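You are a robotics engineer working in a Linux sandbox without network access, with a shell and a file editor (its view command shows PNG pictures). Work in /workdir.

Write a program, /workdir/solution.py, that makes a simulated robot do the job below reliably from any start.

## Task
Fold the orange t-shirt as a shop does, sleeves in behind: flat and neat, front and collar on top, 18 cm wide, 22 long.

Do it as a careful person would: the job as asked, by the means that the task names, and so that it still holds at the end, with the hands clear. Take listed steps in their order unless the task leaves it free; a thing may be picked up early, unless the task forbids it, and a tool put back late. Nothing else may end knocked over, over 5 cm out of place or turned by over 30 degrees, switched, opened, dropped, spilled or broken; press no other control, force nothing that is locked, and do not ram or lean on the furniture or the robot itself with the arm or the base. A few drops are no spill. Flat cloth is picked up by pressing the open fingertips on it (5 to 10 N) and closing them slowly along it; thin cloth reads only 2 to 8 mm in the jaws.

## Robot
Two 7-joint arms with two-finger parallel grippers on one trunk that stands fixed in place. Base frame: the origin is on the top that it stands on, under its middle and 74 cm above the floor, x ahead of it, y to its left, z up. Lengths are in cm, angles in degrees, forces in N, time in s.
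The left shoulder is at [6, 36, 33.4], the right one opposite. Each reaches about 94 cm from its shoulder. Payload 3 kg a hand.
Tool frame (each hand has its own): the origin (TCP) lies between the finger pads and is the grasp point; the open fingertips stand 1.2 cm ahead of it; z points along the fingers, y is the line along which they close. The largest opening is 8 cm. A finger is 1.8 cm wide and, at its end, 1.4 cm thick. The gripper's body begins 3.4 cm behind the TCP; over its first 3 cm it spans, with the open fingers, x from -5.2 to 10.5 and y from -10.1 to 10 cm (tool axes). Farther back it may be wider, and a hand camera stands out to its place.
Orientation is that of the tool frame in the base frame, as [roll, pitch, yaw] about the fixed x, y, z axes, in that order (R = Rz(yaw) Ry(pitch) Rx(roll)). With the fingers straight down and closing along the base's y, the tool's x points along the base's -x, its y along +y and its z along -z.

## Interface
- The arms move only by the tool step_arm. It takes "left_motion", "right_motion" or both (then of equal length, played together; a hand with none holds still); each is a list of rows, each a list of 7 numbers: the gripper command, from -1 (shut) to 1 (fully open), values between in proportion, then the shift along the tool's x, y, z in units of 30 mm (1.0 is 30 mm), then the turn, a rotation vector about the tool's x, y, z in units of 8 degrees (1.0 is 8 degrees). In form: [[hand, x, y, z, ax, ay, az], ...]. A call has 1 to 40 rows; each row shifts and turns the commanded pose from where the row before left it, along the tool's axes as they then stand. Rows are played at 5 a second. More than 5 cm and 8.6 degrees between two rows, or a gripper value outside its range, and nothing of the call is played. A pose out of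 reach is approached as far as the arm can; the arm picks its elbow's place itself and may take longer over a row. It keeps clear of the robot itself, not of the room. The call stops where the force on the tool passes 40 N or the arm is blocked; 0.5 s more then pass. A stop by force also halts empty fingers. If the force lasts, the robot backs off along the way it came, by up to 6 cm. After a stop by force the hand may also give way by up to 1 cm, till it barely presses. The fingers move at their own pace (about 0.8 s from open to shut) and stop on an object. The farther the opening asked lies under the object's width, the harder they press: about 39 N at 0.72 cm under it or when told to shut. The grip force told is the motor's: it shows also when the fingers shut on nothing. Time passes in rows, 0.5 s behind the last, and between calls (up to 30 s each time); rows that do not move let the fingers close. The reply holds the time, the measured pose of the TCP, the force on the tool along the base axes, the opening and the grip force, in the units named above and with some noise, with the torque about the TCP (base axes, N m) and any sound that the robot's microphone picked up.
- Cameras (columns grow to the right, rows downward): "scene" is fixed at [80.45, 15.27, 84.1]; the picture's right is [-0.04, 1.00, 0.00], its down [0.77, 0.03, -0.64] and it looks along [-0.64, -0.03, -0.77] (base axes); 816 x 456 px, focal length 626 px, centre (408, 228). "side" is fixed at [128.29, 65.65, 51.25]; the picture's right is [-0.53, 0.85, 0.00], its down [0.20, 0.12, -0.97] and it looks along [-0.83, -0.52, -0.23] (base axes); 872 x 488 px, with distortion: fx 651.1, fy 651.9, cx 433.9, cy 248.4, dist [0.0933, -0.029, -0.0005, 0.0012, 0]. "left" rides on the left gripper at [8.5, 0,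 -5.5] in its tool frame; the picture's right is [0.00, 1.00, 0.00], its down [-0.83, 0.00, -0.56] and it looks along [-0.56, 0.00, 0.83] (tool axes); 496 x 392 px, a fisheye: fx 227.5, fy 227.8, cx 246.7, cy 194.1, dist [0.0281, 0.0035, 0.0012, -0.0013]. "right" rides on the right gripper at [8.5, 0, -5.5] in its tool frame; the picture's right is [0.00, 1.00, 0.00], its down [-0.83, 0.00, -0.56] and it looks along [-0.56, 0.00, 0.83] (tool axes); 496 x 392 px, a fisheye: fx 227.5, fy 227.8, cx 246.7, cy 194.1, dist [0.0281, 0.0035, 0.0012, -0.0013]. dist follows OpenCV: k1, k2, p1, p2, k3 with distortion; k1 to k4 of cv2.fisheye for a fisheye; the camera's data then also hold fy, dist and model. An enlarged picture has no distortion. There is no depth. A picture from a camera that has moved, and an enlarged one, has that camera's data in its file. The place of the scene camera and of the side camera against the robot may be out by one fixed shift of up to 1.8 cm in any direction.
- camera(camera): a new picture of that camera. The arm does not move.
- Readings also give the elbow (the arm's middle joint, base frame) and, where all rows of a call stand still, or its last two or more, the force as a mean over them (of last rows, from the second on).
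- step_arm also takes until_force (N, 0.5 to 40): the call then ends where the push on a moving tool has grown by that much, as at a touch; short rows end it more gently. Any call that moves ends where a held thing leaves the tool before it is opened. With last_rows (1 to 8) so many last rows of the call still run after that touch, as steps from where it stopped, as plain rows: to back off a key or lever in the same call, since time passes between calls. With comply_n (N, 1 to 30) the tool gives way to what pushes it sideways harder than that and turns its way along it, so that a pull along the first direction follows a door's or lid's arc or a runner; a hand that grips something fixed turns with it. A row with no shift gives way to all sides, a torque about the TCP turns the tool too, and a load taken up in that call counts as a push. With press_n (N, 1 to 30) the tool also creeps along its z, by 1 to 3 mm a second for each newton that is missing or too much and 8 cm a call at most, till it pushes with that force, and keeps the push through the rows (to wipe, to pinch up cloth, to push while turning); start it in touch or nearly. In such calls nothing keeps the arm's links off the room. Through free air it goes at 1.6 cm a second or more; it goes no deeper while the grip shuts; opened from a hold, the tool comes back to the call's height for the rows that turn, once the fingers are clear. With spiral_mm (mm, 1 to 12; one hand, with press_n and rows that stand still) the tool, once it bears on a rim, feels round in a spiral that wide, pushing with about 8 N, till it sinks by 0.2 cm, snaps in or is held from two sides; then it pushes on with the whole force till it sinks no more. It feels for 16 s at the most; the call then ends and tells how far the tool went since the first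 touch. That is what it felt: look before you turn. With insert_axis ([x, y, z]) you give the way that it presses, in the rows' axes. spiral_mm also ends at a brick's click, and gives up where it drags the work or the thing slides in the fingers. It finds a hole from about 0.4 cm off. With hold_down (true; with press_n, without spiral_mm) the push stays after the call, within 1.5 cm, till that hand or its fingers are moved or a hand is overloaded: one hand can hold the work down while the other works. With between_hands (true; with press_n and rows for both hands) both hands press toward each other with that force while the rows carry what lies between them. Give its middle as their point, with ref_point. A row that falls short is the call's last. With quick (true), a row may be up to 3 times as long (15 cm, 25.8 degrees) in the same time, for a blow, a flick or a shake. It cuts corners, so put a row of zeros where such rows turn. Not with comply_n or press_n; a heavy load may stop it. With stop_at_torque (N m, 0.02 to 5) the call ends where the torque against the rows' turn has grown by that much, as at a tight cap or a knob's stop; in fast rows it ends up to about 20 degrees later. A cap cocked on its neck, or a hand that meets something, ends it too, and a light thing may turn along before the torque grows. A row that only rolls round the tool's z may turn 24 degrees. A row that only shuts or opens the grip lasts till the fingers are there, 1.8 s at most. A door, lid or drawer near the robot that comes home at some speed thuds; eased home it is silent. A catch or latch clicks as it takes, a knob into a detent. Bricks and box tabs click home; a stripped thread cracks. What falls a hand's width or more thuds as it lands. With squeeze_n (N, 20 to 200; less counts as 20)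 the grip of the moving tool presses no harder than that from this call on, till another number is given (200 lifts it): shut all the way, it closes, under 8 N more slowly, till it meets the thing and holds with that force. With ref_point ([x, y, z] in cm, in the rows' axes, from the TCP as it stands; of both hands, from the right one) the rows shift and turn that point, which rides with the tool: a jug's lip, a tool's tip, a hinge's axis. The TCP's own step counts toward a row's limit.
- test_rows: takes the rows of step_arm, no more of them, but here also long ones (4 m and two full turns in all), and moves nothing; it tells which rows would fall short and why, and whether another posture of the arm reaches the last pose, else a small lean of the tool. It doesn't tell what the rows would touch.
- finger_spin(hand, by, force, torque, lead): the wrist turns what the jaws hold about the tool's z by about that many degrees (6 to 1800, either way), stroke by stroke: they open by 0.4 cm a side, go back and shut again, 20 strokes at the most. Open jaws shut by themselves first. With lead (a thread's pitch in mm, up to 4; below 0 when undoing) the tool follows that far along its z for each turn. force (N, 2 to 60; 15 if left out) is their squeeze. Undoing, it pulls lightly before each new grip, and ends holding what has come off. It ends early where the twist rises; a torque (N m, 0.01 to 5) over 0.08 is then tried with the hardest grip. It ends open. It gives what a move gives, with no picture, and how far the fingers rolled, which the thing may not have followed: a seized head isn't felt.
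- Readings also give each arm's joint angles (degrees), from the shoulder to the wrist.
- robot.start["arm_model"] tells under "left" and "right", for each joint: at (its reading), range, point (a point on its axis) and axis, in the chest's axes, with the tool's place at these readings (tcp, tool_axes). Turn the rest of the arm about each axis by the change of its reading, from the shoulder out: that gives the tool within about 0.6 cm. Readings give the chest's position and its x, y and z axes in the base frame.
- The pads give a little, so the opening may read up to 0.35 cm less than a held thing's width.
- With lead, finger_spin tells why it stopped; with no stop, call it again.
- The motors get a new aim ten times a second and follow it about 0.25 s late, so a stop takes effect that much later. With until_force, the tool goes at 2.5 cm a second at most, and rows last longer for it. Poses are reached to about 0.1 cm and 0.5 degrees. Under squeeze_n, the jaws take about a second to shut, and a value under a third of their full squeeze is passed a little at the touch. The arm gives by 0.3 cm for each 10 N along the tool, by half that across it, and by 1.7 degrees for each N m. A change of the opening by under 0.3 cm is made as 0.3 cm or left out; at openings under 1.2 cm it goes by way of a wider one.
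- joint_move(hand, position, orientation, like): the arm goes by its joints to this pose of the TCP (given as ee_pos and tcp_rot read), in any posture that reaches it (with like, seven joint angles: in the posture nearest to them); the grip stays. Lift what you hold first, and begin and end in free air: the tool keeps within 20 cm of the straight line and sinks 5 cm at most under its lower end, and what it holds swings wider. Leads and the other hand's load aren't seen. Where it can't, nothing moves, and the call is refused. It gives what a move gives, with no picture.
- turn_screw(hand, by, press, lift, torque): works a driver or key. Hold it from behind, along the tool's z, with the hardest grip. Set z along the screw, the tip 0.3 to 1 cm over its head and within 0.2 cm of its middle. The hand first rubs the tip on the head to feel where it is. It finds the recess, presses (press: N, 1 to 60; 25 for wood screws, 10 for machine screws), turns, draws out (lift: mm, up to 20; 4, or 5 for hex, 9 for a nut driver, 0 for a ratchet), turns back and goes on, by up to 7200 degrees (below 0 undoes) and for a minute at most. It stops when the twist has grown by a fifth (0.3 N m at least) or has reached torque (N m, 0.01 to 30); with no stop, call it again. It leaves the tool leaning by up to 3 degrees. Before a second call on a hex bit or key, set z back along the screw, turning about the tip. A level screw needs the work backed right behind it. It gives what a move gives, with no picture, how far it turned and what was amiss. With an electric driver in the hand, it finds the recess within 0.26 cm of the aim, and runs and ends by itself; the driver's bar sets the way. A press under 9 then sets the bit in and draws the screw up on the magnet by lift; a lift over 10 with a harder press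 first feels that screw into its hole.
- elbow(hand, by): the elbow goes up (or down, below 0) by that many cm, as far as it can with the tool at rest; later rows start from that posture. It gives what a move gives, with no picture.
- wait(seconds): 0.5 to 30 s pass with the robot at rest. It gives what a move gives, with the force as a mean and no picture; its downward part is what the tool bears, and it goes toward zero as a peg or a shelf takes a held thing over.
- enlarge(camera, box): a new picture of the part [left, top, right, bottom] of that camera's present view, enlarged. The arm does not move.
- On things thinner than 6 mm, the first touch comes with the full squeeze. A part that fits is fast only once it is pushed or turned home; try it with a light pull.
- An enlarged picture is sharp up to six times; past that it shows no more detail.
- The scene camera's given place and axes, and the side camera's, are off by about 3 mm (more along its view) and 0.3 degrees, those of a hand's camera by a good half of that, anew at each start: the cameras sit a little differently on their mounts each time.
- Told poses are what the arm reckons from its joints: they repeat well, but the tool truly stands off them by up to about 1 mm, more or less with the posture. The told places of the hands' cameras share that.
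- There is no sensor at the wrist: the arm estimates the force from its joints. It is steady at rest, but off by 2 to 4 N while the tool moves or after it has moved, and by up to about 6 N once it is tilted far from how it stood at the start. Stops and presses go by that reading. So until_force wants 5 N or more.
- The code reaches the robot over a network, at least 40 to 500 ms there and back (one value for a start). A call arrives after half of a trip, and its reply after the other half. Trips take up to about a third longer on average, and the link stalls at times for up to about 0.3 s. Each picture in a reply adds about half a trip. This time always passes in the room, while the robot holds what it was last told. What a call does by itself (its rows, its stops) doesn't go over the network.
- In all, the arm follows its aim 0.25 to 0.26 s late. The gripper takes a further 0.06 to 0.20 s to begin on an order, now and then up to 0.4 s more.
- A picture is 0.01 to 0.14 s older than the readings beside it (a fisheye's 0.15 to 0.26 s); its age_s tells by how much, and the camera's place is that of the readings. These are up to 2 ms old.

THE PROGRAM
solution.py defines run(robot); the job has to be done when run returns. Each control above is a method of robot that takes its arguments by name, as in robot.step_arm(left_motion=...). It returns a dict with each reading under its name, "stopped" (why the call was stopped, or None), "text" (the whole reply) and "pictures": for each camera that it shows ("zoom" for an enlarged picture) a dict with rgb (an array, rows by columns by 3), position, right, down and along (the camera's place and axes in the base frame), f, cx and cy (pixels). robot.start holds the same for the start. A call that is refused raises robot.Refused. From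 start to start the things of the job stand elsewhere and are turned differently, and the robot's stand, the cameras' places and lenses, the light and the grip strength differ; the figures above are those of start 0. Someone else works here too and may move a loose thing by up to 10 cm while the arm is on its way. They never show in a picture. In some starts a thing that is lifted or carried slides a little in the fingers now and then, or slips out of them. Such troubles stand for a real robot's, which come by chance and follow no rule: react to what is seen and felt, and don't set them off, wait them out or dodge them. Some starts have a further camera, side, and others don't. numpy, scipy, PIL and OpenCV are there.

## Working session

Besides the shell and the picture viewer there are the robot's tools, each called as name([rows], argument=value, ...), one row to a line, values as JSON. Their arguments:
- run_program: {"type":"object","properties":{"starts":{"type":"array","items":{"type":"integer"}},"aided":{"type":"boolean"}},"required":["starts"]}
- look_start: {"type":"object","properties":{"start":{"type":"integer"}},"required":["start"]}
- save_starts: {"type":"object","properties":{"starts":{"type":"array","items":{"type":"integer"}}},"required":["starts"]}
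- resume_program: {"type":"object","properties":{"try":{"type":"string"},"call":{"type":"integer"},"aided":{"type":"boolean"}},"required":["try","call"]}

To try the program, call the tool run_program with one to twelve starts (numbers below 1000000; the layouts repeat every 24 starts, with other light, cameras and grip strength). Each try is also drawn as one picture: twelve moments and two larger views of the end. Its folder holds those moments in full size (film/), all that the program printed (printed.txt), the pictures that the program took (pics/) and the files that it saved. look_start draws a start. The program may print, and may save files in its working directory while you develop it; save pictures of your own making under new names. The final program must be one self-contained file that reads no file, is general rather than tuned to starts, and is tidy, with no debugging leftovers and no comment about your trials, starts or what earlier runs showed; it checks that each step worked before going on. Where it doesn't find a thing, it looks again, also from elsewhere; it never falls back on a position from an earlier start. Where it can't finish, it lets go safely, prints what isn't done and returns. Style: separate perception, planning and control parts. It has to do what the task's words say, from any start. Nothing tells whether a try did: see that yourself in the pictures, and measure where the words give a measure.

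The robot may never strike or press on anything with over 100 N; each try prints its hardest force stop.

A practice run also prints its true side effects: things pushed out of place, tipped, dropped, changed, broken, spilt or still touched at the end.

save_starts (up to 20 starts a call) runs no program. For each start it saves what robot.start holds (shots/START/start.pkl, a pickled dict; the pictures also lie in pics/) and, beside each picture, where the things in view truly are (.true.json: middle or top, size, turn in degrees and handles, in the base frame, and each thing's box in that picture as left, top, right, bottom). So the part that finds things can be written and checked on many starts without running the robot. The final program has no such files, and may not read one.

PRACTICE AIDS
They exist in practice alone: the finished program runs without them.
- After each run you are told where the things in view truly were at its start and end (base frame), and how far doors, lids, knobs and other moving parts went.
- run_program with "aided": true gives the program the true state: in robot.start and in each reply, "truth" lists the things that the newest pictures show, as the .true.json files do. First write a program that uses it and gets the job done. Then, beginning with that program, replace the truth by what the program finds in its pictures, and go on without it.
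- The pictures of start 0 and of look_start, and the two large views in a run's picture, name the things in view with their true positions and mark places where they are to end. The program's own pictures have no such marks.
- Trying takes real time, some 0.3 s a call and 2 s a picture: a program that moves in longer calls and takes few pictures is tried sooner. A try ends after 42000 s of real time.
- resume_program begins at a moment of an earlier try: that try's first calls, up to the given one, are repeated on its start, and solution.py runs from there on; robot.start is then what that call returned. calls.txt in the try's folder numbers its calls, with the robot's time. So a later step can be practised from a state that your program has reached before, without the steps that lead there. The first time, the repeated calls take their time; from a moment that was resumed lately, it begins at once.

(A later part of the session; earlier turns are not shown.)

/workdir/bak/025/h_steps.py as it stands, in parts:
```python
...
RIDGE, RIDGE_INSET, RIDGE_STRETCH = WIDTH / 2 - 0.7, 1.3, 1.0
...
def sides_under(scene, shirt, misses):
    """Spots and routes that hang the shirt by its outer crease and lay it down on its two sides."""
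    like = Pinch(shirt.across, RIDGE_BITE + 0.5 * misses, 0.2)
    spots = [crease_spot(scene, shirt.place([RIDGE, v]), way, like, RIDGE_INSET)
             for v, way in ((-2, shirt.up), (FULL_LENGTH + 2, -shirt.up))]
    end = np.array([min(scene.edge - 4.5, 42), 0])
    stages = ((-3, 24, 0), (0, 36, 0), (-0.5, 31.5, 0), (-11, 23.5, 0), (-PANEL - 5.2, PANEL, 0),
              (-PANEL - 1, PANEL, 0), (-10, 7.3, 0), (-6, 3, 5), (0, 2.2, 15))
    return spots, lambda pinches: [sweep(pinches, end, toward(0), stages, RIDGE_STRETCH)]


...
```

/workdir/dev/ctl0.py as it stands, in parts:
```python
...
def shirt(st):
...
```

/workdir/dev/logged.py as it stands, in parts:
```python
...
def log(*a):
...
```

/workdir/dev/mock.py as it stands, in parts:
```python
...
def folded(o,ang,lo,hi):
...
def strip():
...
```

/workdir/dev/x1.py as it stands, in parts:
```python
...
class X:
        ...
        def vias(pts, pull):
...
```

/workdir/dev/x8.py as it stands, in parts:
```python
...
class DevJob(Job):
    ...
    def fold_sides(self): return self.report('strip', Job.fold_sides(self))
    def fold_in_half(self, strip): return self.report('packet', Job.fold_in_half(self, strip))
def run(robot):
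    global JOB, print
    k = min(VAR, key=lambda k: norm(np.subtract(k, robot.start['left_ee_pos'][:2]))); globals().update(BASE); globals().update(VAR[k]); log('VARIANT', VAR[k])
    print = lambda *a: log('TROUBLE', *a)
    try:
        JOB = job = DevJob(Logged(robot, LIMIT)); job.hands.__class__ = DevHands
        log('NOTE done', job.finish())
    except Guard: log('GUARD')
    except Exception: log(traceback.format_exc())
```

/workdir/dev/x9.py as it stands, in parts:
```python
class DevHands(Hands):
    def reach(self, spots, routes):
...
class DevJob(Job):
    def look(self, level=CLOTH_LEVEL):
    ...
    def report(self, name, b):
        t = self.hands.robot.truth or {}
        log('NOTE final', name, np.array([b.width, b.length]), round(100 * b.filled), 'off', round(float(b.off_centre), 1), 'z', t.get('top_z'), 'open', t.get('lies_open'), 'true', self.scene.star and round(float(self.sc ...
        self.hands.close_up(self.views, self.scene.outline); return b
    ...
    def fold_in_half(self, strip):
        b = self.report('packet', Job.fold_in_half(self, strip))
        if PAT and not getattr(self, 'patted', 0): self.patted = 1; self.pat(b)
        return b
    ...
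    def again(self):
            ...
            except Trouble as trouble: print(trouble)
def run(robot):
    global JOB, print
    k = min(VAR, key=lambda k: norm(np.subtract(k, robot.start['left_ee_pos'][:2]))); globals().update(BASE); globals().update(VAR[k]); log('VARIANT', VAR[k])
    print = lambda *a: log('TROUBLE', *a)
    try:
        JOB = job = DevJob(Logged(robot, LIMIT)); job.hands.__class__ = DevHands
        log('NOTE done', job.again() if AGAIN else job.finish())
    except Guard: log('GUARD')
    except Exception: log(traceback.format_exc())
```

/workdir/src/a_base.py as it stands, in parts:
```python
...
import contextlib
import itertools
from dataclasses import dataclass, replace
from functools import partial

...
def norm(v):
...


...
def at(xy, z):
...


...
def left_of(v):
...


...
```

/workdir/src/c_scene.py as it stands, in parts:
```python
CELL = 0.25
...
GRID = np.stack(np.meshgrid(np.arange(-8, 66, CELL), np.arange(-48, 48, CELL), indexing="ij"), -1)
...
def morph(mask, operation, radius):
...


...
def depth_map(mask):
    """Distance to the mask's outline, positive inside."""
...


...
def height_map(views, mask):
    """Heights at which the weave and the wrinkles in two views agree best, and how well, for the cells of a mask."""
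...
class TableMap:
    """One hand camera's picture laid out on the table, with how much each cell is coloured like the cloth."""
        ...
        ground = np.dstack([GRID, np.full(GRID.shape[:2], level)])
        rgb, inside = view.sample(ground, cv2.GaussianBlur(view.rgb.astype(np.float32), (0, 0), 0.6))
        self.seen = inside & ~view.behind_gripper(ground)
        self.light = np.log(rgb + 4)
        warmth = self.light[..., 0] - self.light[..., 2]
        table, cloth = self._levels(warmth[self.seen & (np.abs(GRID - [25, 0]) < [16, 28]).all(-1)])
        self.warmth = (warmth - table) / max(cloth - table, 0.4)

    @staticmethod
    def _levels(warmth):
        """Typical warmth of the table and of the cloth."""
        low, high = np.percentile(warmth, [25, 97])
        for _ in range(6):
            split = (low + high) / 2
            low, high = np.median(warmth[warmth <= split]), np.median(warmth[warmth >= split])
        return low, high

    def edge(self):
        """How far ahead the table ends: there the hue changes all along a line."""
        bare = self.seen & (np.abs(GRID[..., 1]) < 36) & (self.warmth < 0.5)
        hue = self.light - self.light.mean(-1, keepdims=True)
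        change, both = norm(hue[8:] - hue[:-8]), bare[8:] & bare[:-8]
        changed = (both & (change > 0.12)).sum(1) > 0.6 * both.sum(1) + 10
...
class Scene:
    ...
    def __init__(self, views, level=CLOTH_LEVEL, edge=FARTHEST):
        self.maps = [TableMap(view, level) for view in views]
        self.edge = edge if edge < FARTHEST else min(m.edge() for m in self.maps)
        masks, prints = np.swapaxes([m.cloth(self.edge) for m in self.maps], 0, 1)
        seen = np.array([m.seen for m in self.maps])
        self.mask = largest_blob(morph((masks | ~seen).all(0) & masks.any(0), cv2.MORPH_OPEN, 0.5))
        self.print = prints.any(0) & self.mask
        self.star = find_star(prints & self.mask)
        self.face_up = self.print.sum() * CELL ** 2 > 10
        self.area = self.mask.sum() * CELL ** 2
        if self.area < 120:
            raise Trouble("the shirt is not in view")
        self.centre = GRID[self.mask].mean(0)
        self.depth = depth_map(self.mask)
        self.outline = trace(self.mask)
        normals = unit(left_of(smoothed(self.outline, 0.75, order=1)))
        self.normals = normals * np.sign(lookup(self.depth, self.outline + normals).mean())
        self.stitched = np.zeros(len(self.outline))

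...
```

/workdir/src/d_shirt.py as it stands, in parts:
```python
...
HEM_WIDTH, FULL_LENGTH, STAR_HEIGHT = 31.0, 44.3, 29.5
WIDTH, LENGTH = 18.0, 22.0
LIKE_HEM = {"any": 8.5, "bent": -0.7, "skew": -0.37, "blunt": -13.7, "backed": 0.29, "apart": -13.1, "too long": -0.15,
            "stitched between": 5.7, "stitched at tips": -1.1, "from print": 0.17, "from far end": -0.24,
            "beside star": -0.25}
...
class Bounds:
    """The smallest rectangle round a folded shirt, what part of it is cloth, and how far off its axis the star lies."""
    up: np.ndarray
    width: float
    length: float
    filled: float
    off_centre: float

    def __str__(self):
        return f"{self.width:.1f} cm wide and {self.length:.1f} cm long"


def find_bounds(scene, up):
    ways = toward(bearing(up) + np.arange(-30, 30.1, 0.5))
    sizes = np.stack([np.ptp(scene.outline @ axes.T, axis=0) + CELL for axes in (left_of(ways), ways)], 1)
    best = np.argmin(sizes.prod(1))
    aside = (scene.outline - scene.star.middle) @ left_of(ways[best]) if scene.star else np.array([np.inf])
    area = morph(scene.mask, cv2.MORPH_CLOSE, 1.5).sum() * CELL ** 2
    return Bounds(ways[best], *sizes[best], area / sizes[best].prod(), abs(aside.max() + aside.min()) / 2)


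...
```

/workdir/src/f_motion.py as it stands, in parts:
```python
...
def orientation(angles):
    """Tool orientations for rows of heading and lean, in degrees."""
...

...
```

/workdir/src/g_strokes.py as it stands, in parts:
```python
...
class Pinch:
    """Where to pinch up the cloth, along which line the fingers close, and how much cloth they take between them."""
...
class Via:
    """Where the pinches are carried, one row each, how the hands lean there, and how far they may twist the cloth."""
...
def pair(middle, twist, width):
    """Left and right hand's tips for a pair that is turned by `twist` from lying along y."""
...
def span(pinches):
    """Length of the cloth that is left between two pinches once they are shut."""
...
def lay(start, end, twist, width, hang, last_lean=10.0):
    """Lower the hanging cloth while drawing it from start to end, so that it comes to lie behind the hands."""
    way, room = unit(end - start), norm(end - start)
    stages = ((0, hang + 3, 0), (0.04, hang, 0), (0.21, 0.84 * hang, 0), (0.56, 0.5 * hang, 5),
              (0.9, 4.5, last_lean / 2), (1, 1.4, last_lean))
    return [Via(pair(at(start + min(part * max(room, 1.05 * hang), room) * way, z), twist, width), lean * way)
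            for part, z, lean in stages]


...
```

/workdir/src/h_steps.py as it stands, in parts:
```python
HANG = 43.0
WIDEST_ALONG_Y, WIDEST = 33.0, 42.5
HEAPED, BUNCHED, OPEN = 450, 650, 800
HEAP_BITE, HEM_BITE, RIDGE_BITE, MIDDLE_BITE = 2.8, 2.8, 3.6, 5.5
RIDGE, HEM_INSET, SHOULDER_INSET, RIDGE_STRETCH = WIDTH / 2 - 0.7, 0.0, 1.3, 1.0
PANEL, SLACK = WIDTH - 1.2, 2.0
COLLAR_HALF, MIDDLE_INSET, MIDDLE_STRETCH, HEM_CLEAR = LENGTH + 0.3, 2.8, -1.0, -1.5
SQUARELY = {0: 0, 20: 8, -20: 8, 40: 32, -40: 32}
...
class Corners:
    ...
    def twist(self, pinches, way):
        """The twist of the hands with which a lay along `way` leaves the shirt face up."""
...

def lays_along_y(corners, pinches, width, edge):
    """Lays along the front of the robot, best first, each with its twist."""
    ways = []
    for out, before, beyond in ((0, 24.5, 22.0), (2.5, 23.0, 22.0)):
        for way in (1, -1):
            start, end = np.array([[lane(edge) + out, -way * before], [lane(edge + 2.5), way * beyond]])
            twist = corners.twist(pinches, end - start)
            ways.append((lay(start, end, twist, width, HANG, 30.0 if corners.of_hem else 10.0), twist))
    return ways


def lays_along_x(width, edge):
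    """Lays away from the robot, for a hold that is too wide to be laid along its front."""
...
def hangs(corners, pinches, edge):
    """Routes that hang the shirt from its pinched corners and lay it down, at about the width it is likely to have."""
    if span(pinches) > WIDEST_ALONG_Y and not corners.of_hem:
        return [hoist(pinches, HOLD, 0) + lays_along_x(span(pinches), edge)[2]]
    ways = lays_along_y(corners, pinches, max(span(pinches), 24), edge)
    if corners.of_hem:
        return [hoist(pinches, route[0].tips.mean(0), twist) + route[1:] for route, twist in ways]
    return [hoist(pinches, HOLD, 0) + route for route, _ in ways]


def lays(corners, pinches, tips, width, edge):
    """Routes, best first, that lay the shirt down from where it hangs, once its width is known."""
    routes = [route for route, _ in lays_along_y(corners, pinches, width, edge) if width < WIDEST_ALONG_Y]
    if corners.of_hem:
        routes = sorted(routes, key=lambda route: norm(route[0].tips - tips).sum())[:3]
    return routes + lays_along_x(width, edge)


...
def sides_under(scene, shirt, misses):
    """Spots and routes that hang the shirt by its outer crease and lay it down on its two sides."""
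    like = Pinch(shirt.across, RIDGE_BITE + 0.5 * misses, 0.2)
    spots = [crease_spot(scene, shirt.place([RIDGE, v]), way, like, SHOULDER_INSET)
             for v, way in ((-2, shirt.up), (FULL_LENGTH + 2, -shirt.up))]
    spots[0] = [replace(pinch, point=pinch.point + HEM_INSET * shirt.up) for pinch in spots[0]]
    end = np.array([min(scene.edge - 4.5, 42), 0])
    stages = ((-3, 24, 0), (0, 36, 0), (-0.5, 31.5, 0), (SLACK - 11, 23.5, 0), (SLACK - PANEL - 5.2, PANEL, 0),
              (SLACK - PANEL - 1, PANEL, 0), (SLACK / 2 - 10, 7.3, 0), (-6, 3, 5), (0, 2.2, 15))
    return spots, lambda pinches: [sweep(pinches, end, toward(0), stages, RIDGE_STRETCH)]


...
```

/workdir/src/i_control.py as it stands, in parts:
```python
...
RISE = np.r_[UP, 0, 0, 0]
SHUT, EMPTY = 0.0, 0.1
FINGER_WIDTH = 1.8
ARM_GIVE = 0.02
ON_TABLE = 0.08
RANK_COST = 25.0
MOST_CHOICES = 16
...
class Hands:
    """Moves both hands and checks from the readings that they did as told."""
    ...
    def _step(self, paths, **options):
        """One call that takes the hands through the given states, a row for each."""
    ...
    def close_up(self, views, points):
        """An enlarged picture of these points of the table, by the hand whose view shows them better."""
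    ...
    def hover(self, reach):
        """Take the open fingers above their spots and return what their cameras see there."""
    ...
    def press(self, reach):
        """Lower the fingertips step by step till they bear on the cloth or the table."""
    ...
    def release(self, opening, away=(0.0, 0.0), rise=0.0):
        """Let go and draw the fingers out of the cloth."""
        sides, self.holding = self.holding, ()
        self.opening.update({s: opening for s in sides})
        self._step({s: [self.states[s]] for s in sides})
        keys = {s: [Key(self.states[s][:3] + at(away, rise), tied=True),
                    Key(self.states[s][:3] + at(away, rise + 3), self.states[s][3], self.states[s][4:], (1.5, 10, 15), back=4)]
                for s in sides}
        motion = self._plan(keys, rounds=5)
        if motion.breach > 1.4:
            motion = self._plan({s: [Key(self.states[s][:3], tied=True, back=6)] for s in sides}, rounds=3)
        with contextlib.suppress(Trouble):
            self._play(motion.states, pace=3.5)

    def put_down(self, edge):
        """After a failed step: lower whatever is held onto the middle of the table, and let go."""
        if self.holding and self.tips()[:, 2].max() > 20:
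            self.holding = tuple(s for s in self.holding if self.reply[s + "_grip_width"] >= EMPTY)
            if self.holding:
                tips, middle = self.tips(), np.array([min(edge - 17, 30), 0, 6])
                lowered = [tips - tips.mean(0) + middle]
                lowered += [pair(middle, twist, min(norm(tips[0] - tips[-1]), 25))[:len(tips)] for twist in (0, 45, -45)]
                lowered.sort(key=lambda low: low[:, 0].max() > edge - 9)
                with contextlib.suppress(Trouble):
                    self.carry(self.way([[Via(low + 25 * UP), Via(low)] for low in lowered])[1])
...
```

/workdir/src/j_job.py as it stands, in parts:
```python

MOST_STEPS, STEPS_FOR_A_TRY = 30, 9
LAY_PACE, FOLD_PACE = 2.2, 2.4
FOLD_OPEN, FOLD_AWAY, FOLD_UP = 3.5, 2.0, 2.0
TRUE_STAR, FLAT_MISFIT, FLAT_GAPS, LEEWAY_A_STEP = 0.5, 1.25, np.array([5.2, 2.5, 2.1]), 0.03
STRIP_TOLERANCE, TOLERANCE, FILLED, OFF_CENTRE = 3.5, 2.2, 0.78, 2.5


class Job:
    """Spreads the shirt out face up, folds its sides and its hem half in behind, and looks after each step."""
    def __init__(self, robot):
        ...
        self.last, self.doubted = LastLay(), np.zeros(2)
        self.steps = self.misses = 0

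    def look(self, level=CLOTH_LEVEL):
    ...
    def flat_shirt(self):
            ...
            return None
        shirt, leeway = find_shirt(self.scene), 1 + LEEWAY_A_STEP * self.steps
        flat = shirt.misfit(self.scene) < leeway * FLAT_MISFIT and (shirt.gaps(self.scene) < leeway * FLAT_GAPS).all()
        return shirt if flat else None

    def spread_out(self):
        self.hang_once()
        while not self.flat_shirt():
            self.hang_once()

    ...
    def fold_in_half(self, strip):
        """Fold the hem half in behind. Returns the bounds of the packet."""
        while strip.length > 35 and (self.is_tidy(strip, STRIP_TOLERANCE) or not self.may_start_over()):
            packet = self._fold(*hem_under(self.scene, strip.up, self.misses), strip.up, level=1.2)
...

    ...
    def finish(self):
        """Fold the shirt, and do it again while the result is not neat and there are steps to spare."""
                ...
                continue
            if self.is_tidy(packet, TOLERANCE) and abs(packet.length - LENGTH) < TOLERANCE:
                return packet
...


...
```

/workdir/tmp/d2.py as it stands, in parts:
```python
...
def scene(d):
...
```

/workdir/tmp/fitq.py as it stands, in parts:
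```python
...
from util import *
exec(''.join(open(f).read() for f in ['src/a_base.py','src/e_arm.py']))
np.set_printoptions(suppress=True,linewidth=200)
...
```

```bash
cd /workdir && python3 - <<'E'
def sub(f,a,b):
    s=open(f).read(); assert a in s,(f,a); open(f,'w').write(s.replace(a,b))
# perception
sub('src/c_scene.py','''        self.maps = [TableMap(view, level) for view in views]
''','''        self.views, self.maps = views, [TableMap(view, level) for view in views]
''')
sub('src/d_shirt.py','''    """The smallest rectangle round a folded shirt, what part of it is cloth, and how far off its axis the star lies."""
    up: np.ndarray
    width: float
    length: float
    filled: float
    off_centre: float
''','''    """The smallest box round a folded shirt, what part of it is cloth, and how far off its axis the star lies."""
    up: np.ndarray
    width: float
    length: float
    thickness: float
    filled: float
    off_centre: float
    summit: np.ndarray
''')
sub('src/d_shirt.py','''        return f"{self.width:.1f} cm wide and {self.length:.1f} cm long"
''','''        return f"{self.width:.1f} cm wide, {self.length:.1f} cm long and {self.thickness:.1f} cm thick"

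    def flaw_as_strip(self):
        """How far it is from a tidy shirt with its sides folded in; up to 1 will do."""
        return max(abs(self.width - WIDTH) / 2.4, (1 - self.filled) / 0.175, self.off_centre / 2.2)

    def flaw_as_packet(self):
        """How far it is from a neatly folded shirt; up to 1 will do."""
        off_size = np.abs(np.subtract([self.width, self.length], [WIDTH, LENGTH]) - HALO).max()
        return max(off_size / 1.6, (1 - self.filled) / 0.17, self.off_centre / 2.2, self.thickness / 2 - 1)
''')
sub('src/d_shirt.py','''    area = morph(scene.mask, cv2.MORPH_CLOSE, 1.5).sum() * CELL ** 2
    return Bounds(ways[best], *sizes[best], area / sizes[best].prod(), abs(aside.max() + aside.min()) / 2)''','''    mask = morph(scene.mask, cv2.MORPH_CLOSE, 1.5)
    heights, matches = height_map(scene.views, mask)
    depths = depth_map(mask)[mask]
    inner = depths > min(2.0, depths.max() / 2)
    sure = inner & (matches >= np.percentile(matches[inner], 25))
    thickness = np.percentile(heights[sure], 75)
    return Bounds(ways[best], *sizes[best], thickness, mask.sum() * CELL ** 2 / sizes[best].prod(),
                  abs(aside.max() + aside.min()) / 2, GRID[mask][sure & (heights >= thickness)])''')
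sub('src/d_shirt.py','WIDTH, LENGTH = 18.0, 22.0\n','WIDTH, LENGTH = 18.0, 22.0\nHALO = 0.4  # by so much a thick packet looks larger than it is\n')
# strokes
sub('src/g_strokes.py','''    return [Via(pair(at(start + min(part * max(room, 1.05 * hang), room) * way, z), twist, width), lean * way)
            for part, z, lean in stages]''','''    vias = []
    for part, z, lean in stages:
        # A steep descent at the end would let the cloth buckle out beyond it, over the table's edge.
        farthest = np.clip(room - 0.45 * (z - 4.5), 0, room)
        ahead = min(part * max(room, 1.05 * hang), farthest)
        vias.append(Via(pair(at(start + ahead * way, z), twist, width), lean * way))
    return vias''')
# steps
sub('src/h_steps.py','WIDEST_ALONG_Y, WIDEST = 33.0, 42.5','NARROW, WIDEST_ALONG_Y, WIDEST = 24.0, 33.0, 42.5')
sub('src/h_steps.py','''RIDGE, HEM_INSET, SHOULDER_INSET, RIDGE_STRETCH = WIDTH / 2 - 0.7, 0.0, 1.3, 1.0
PANEL, SLACK = WIDTH - 1.2, 2.0
''','''RIDGE, RIDGE_INSET, RIDGE_STRETCH, PANEL = WIDTH / 2 - 0.7, 1.3, 1.0, WIDTH - 1.2
''')
sub('src/h_steps.py','''like, SHOULDER_INSET)''','like, RIDGE_INSET)')
sub('src/h_steps.py','''    spots[0] = [replace(pinch, point=pinch.point + HEM_INSET * shirt.up) for pinch in spots[0]]
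''','')
sub('src/h_steps.py','''(SLACK - 11, 23.5, 0), (SLACK - PANEL - 5.2, PANEL, 0),
              (SLACK - PANEL - 1, PANEL, 0), (SLACK / 2 - 10, 7.3, 0),''','''(-9.5, 23.5, 0), (-PANEL - 3.7, PANEL, 0),
              (0.5 - PANEL, PANEL, 0), (-9.3, 7.3, 0),''')
sub('src/h_steps.py','''def lays_along_y(corners, pinches, width, edge):
    """Lays along the front of the robot, best first, each with its twist."""''','''def lays_along_y(corners, pinches, width, edge, squareness=1.0):
    """Lays along the front of the robot, best first, each with its twist."""''')
sub('src/h_steps.py','twist = corners.twist(pinches, end - start)','twist = squareness * corners.twist(pinches, end - start)')
sub('src/h_steps.py','max(span(pinches), 24)','max(span(pinches), NARROW)')
sub('src/h_steps.py','''    return routes + lays_along_x(width, edge)
''','''    if width > NARROW:
        return routes + lays_along_x(width, edge)
    return routes + [route for part in (0.5, 0) for route, _ in lays_along_y(corners, pinches, width, edge, part)[:2]]
''')
# control
sub('src/i_control.py','FINGER_WIDTH = 1.8\n','FINGER_WIDTH, FINGER_THICKNESS = 1.8, 1.4\n')
sub('src/i_control.py','ON_TABLE = 0.08\n','ON_TABLE, OFF_TABLE = 0.08, 0.45\n')
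sub('src/i_control.py','''        self._step({s: [self.states[s]] for s in sides})
''','''        self._step({s: [self._off_table(self.states[s], opening)] for s in sides})
''')
sub('src/i_control.py','''    def put_down(self, edge):''','''    @staticmethod
    def _off_table(state, opening):
        """The state, raised if the lower finger would scrape the table at that opening."""
        dip = np.abs(orientation(state[3:])[2, :2]) @ [FINGER_WIDTH / 2, opening / 2 + FINGER_THICKNESS]
        return state + max(dip + OFF_TABLE - state[2], 0) * RISE

    def put_down(self, edge):''')
# job
sub('src/a_base.py','import itertools\n','import itertools\nimport time\n')
sub('src/j_job.py','MOST_STEPS, STEPS_FOR_A_TRY = 30, 9\n','MOST_STEPS, LAST_FRESH_STEP, LAST_FRESH_SECOND = 44, 25, 15000\n')
sub('src/j_job.py','STRIP_TOLERANCE, TOLERANCE, FILLED, OFF_CENTRE = 3.5, 2.2, 0.78, 2.5\n','FLAW_A_STEP = 0.006\n')
sub('src/j_job.py','''        self.steps = self.misses = 0
''','''        self.steps = self.earlier_steps = self.misses = 0
        self.began = time.monotonic()
''')
sub('src/j_job.py','1 + LEEWAY_A_STEP * self.steps\n','1 + LEEWAY_A_STEP * (self.steps - self.earlier_steps)\n')
sub('src/j_job.py','''    def spread_out(self):
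''','''    def spread_out(self):
        self.earlier_steps = self.steps
''')
sub('src/j_job.py','''(self.is_tidy(strip, STRIP_TOLERANCE) or not self.may_start_over())''','''(self.will_do(strip.flaw_as_strip()) or not self.may_start_over())''')
sub('src/j_job.py','''    @staticmethod
    def is_tidy(folded, tolerance):
        return abs(folded.width - WIDTH) < tolerance and folded.filled > FILLED and folded.off_centre < OFF_CENTRE

    def may_start_over(self):
        return self.steps <= MOST_STEPS - STEPS_FOR_A_TRY
''','''    def will_do(self, flaw):
        return flaw < 1 + FLAW_A_STEP * self.steps

    def may_start_over(self):
        return self.steps <= LAST_FRESH_STEP and time.monotonic() - self.began < LAST_FRESH_SECOND
''')
sub('src/j_job.py','''self.is_tidy(packet, TOLERANCE) and abs(packet.length - LENGTH) < TOLERANCE:''','''self.will_do(packet.flaw_as_packet()):''')
s=open('dev/x9.py').read()
a=s.index("        b = self.report('packet'"); b=s.index('def run(robot)')
s=s[:a]+'''        return self.report('packet', Job.fold_in_half(self, strip))
    def note(self, name, b):
        Job.look(self, 1.2); c = find_bounds(self.scene, b.up)
        log('NOTE', name, np.array([c.width, c.length, c.thickness]), round(100 * c.filled), (self.hands.robot.truth or {}).get('top_z')); self.hands.close_up(self.views, self.scene.outline); return c
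    def pat(self, b, done):
        h = self.hands; S = b.summit; score = (norm(S[::4, None] - S[None, ::4]) < 3).sum(1) * np.min([norm(S[::4] - d).clip(0, 5) for d in done + [np.zeros(2)]], 0); p = S[::4][np.argmax(score)]; done.append(p)
        r = Hands.reach(h, [[Pinch(w, 4, 1.0, point=p, opening=PAT) for w in (b.up, left_of(b.up))]], lambda P: [[Via(np.array([at(p, 8)]))]])
        if not r: return b
        try: h.hover(r); h.press(r)
        except Trouble as t: log('pat', t)
        h.release(PAT, rise=3.0); log('NOTE pat at', (p - self.scene.centre) @ np.array([left_of(b.up), b.up]).T)
        return self.note('patted', b)
    def pats(self, b):
        self.hands.robot.wait(seconds=8); b = self.note('waited', b); done = []
        for _ in range(3): b = self.pat(b, done)
'''+s[b:]
s=s.replace("log('NOTE done', job.again() if AGAIN else job.finish())","b = job.finish(); log('NOTE done', b)\n        if PAT: job.pats(b)")
s=s.replace("np.array([b.width, b.length]), round(100 * b.filled), 'off'","np.array([b.width, b.length, b.thickness]), round(100 * b.filled), 'off'")
open('dev/x10.py','w').write(s)
E
sed -n '/^def lay(/,/return vias/p' src/g_strokes.py; cat dev/mock.py | head -70 | cut -c1-200
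```

```text
def lay(start, end, twist, width, hang, last_lean=10.0):
    """Lower the hanging cloth while drawing it from start to end, so that it comes to lie behind the hands."""
    way, room = unit(end - start), norm(end - start)
    stages = ((0, hang + 3, 0), (0.04, hang, 0), (0.21, 0.84 * hang, 0), (0.56, 0.5 * hang, 5),
              (0.9, 4.5, last_lean / 2), (1, 1.4, last_lean))
    vias = []
    for part, z, lean in stages:
        # A steep descent at the end would let the cloth buckle out beyond it, over the table's edge.
        farthest = np.clip(room - 0.45 * (z - 4.5), 0, room)
        ahead = min(part * max(room, 1.05 * hang), farthest)
        vias.append(Via(pair(at(start + ahead * way, z), twist, width), lean * way))
    return vias
exec(open('/workdir/dev/load.py').read())
HALF=[tuple(p) for p in HALF_SHIRT[1:]]
TPL=np.array(HALF+[(-u,v) for u,v in HALF[::-1]],float)
def flat(o,ang,down=True):
    up=toward(ang); ac=left_of(up)*(1 if down else -1); P=lambda p:np.array(o)+np.array(p)[...,:1]*ac+np.array(p)[...,1:]*up
    return P(TPL),P([(-15,0),(15,0),(24.5,29.8),(-24.5,29.8),(0,37.)])
def heap(c):
    a=np.arange(0,360,30); return c+toward(a)*np.array([9,12,8,9,9,8,11,8,9,13,8,9])[:,None], c+np.array([[2,6],[-7,3],[-9,0],[9,5],[-2,-10.]])
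def real_heap(i):
    t=json.load(open(f'/workdir/shots/{i}/pics/000_scene.true.json'))['things']; t=[x for x in t if 'shirt' in x['name']][0]
    P=np.array(t['own_corners']+[t['neck']])[:,:2]; Q=np.array([[20.6,6.0],[11.8,3.4],[9.0,0.4],[27.0,3.9],[16.3,-10.1]]); a,b=Q-Q.mean(0),P-P.mean(0)
    e=unit([(a*b).sum(),(a[:,0]*b[:,1]-a[:,1]*b[:,0]).sum()]); return (np.load('/workdir/dev/heap.npy')-Q.mean(0))@[e,left_of(e)]+P.mean(0),P
def folded(o,ang,lo,hi):
    pts,k=flat(o,ang); ac=left_of(toward(ang)); ac=ac*np.sign(ac[0]); u=(pts-o)@ac
    return pts+np.outer(np.clip(u,lo,hi)-u,ac),k
def strip():
    return np.array([[31,-23],[38,-12],[36,10],[31,25],[27,10],[22,-12.]]),np.array([[33,0],[31,-22],[28,-18],[31,24],[30,3.]])
class Mock:
    class Refused(Exception): pass
    def __init__(s,i,script):
        s.start=start(i); s.script=script; s.k=0; s.t=0
        s.arms={k:Arm(k,s.start['arm_model'][k],np.array(s.start['chest position'])) for k in SIDES}
        s.q={k:np.radians([s.start[k+'_joint angles']]) for k in SIDES}; s.w={k:8 for k in SIDES}; s.held=0; s.stretch=3
    def pose(s,k):
        p,R,_,_=s.arms[k].forward(s.q[k]); return p[0],R[0]
    def reply(s):
        o={'clock':round(s.t,1),'stopped':None,'text':f'held {s.held:.0f}'}
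        for k in SIDES:
            p,R=s.pose(k); o[k+'_ee_pos']=p.round(2).tolist(); o[k+'_tcp_rot']=Rot.from_matrix(R).as_euler('xyz',degrees=True).tolist()
            o[k+'_joint angles']=np.degrees(s.q[k][0]).tolist(); o[k+'_grip_width']=max(s.w[k],0.35); o[k+'_wrist_force']=[0,0,float(max(0,1.6-p[2])*30)]
        t=np.c_[s.script[min(s.k,len(s.script)-1)][1],np.zeros(5)].tolist()
        o['truth']=[{'name':'shirt','own_corners':t[:4],'neck':t[4]}]
        return o
    def step_arm(s,until_force=None,press_n=None,squeeze_n=None,quick=False,**m):
        rel=False
        for k in SIDES:
            rows=m.get(k+'_motion')
            if not rows: continue
            assert len(rows)<=40
            if until_force: rows=rows[:s.stretch]
            p,R=s.pose(k)
            for r in np.array(rows):
                if norm(r[1:4])*3>(15 if quick else 5) or norm(r[4:])*8>8.6: raise s.Refused(f'long row {r}')
                p=p+R@r[1:4]*3; R=R@turn(np.radians(r[4:]*8))
                if press_n: p=p+R[:,2]*(p[2]-1.5)
                for _ in range(3): s.q[k]=s.arms[k].follow(s.q[k],p[None],R[None])
                w=(r[0]+1)*4; rel|=s.w[k]==0 and w>0; s.w[k]=w
            n=len(rows)
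        s.t+=n*.2+.7; s.k+=rel; s.held+=(n*.2+.7)*(min(s.w.values())==0)
        return {**s.reply(),'stopped':until_force and 'force'}
    def joint_move(s,hand,position,orientation,like):
        s.q[hand]=np.radians([like]); return s.reply()
    def camera(s,camera):
        if camera not in SIDES: return {}
        p,R=s.pose(camera); d=dict(s.start['pictures'][camera])
        d.update(position=p+R@[8.5,0,-5.5],right=R@[0,1,0],down=R@unit([-.83,0,-.56]),along=R@unit([-.56,0,.83]))
        v=View(d); g=np.stack(np.meshgrid(np.arange(496),np.arange(392)),-1); xy=np.clip(v.on_level(g,0.5)[...,:2],-500,500)
        m=np.zeros(GRID.shape[:2],np.uint8); cv2.fillPoly(m,[((s.script[min(s.k,len(s.script)-1)][0]-CORNER)/CELL)[:,::-1].astype(np.int32)],1)
        d['rgb']=np.where(lookup(m,xy)[...,None]>.5,[190,110,45],[150,125,85]).astype(np.uint8)
        e=s.script[min(s.k,len(s.script)-1)]
        if len(e)>2:
            m[:]=0; a=e[2][1]+36*np.arange(10); P=e[2][0]+toward(a)*np.tile([4.8,2.0],5)[:,None]
            cv2.fillPoly(m,[np.round((P-CORNER)/CELL)[:,::-1].astype(np.int32)],1); d['rgb'][lookup(m,xy)>.5]=240
        return {'pictures':{camera:d},'truth':s.reply()['truth']}
    def elbow(s,hand,by):
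        p,R=s.pose(hand)
        for i in range(40): s.q[hand]=s.arms[hand].follow(s.q[hand]*np.where(np.arange(7)==2,.8 if i<35 else 1,1),p[None],R[None])
        return s.reply()
    def enlarge(s,camera,box): return {"pictures":{"zoom":s.camera(camera).get("pictures",{}).get(camera)}}
```

save_starts(starts=[192,193,196,199,202,204,206,207,209,210,212,216])

```text
shots/192: start.pkl, pics/000_scene.true.json, pics/000_right.true.json, pics/000_left.true.json, pics/000_side.true.json
shots/193: start.pkl, pics/000_scene.true.json, pics/000_right.true.json, pics/000_left.true.json, pics/000_side.true.json
shots/196: start.pkl, pics/000_scene.true.json, pics/000_right.true.json, pics/000_left.true.json, pics/000_side.true.json
shots/199: start.pkl, pics/000_scene.true.json, pics/000_right.true.json, pics/000_left.true.json, pics/000_side.true.json
shots/202: start.pkl, pics/000_scene.true.json, pics/000_right.true.json, pics/000_left.true.json, pics/000_side.true.json
shots/204: start.pkl, pics/000_scene.true.json, pics/000_right.true.json, pics/000_left.true.json, pics/000_side.true.json
shots/206: start.pkl, pics/000_scene.true.json, pics/000_right.true.json, pics/000_left.true.json, pics/000_side.true.json
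shots/207: start.pkl, pics/000_scene.true.json, pics/000_right.true.json, pics/000_left.true.json, pics/000_side.true.json
shots/209: start.pkl, pics/000_scene.true.json, pics/000_right.true.json, pics/000_left.true.json, pics/000_side.true.json
shots/210: start.pkl, pics/000_scene.true.json, pics/000_right.true.json, pics/000_left.true.json, pics/000_side.true.json
shots/212: start.pkl, pics/000_scene.true.json, pics/000_right.true.json, pics/000_left.true.json, pics/000_side.true.json
shots/216: start.pkl, pics/000_scene.true.json, pics/000_right.true.json, pics/000_left.true.json, pics/000_side.true.json
```

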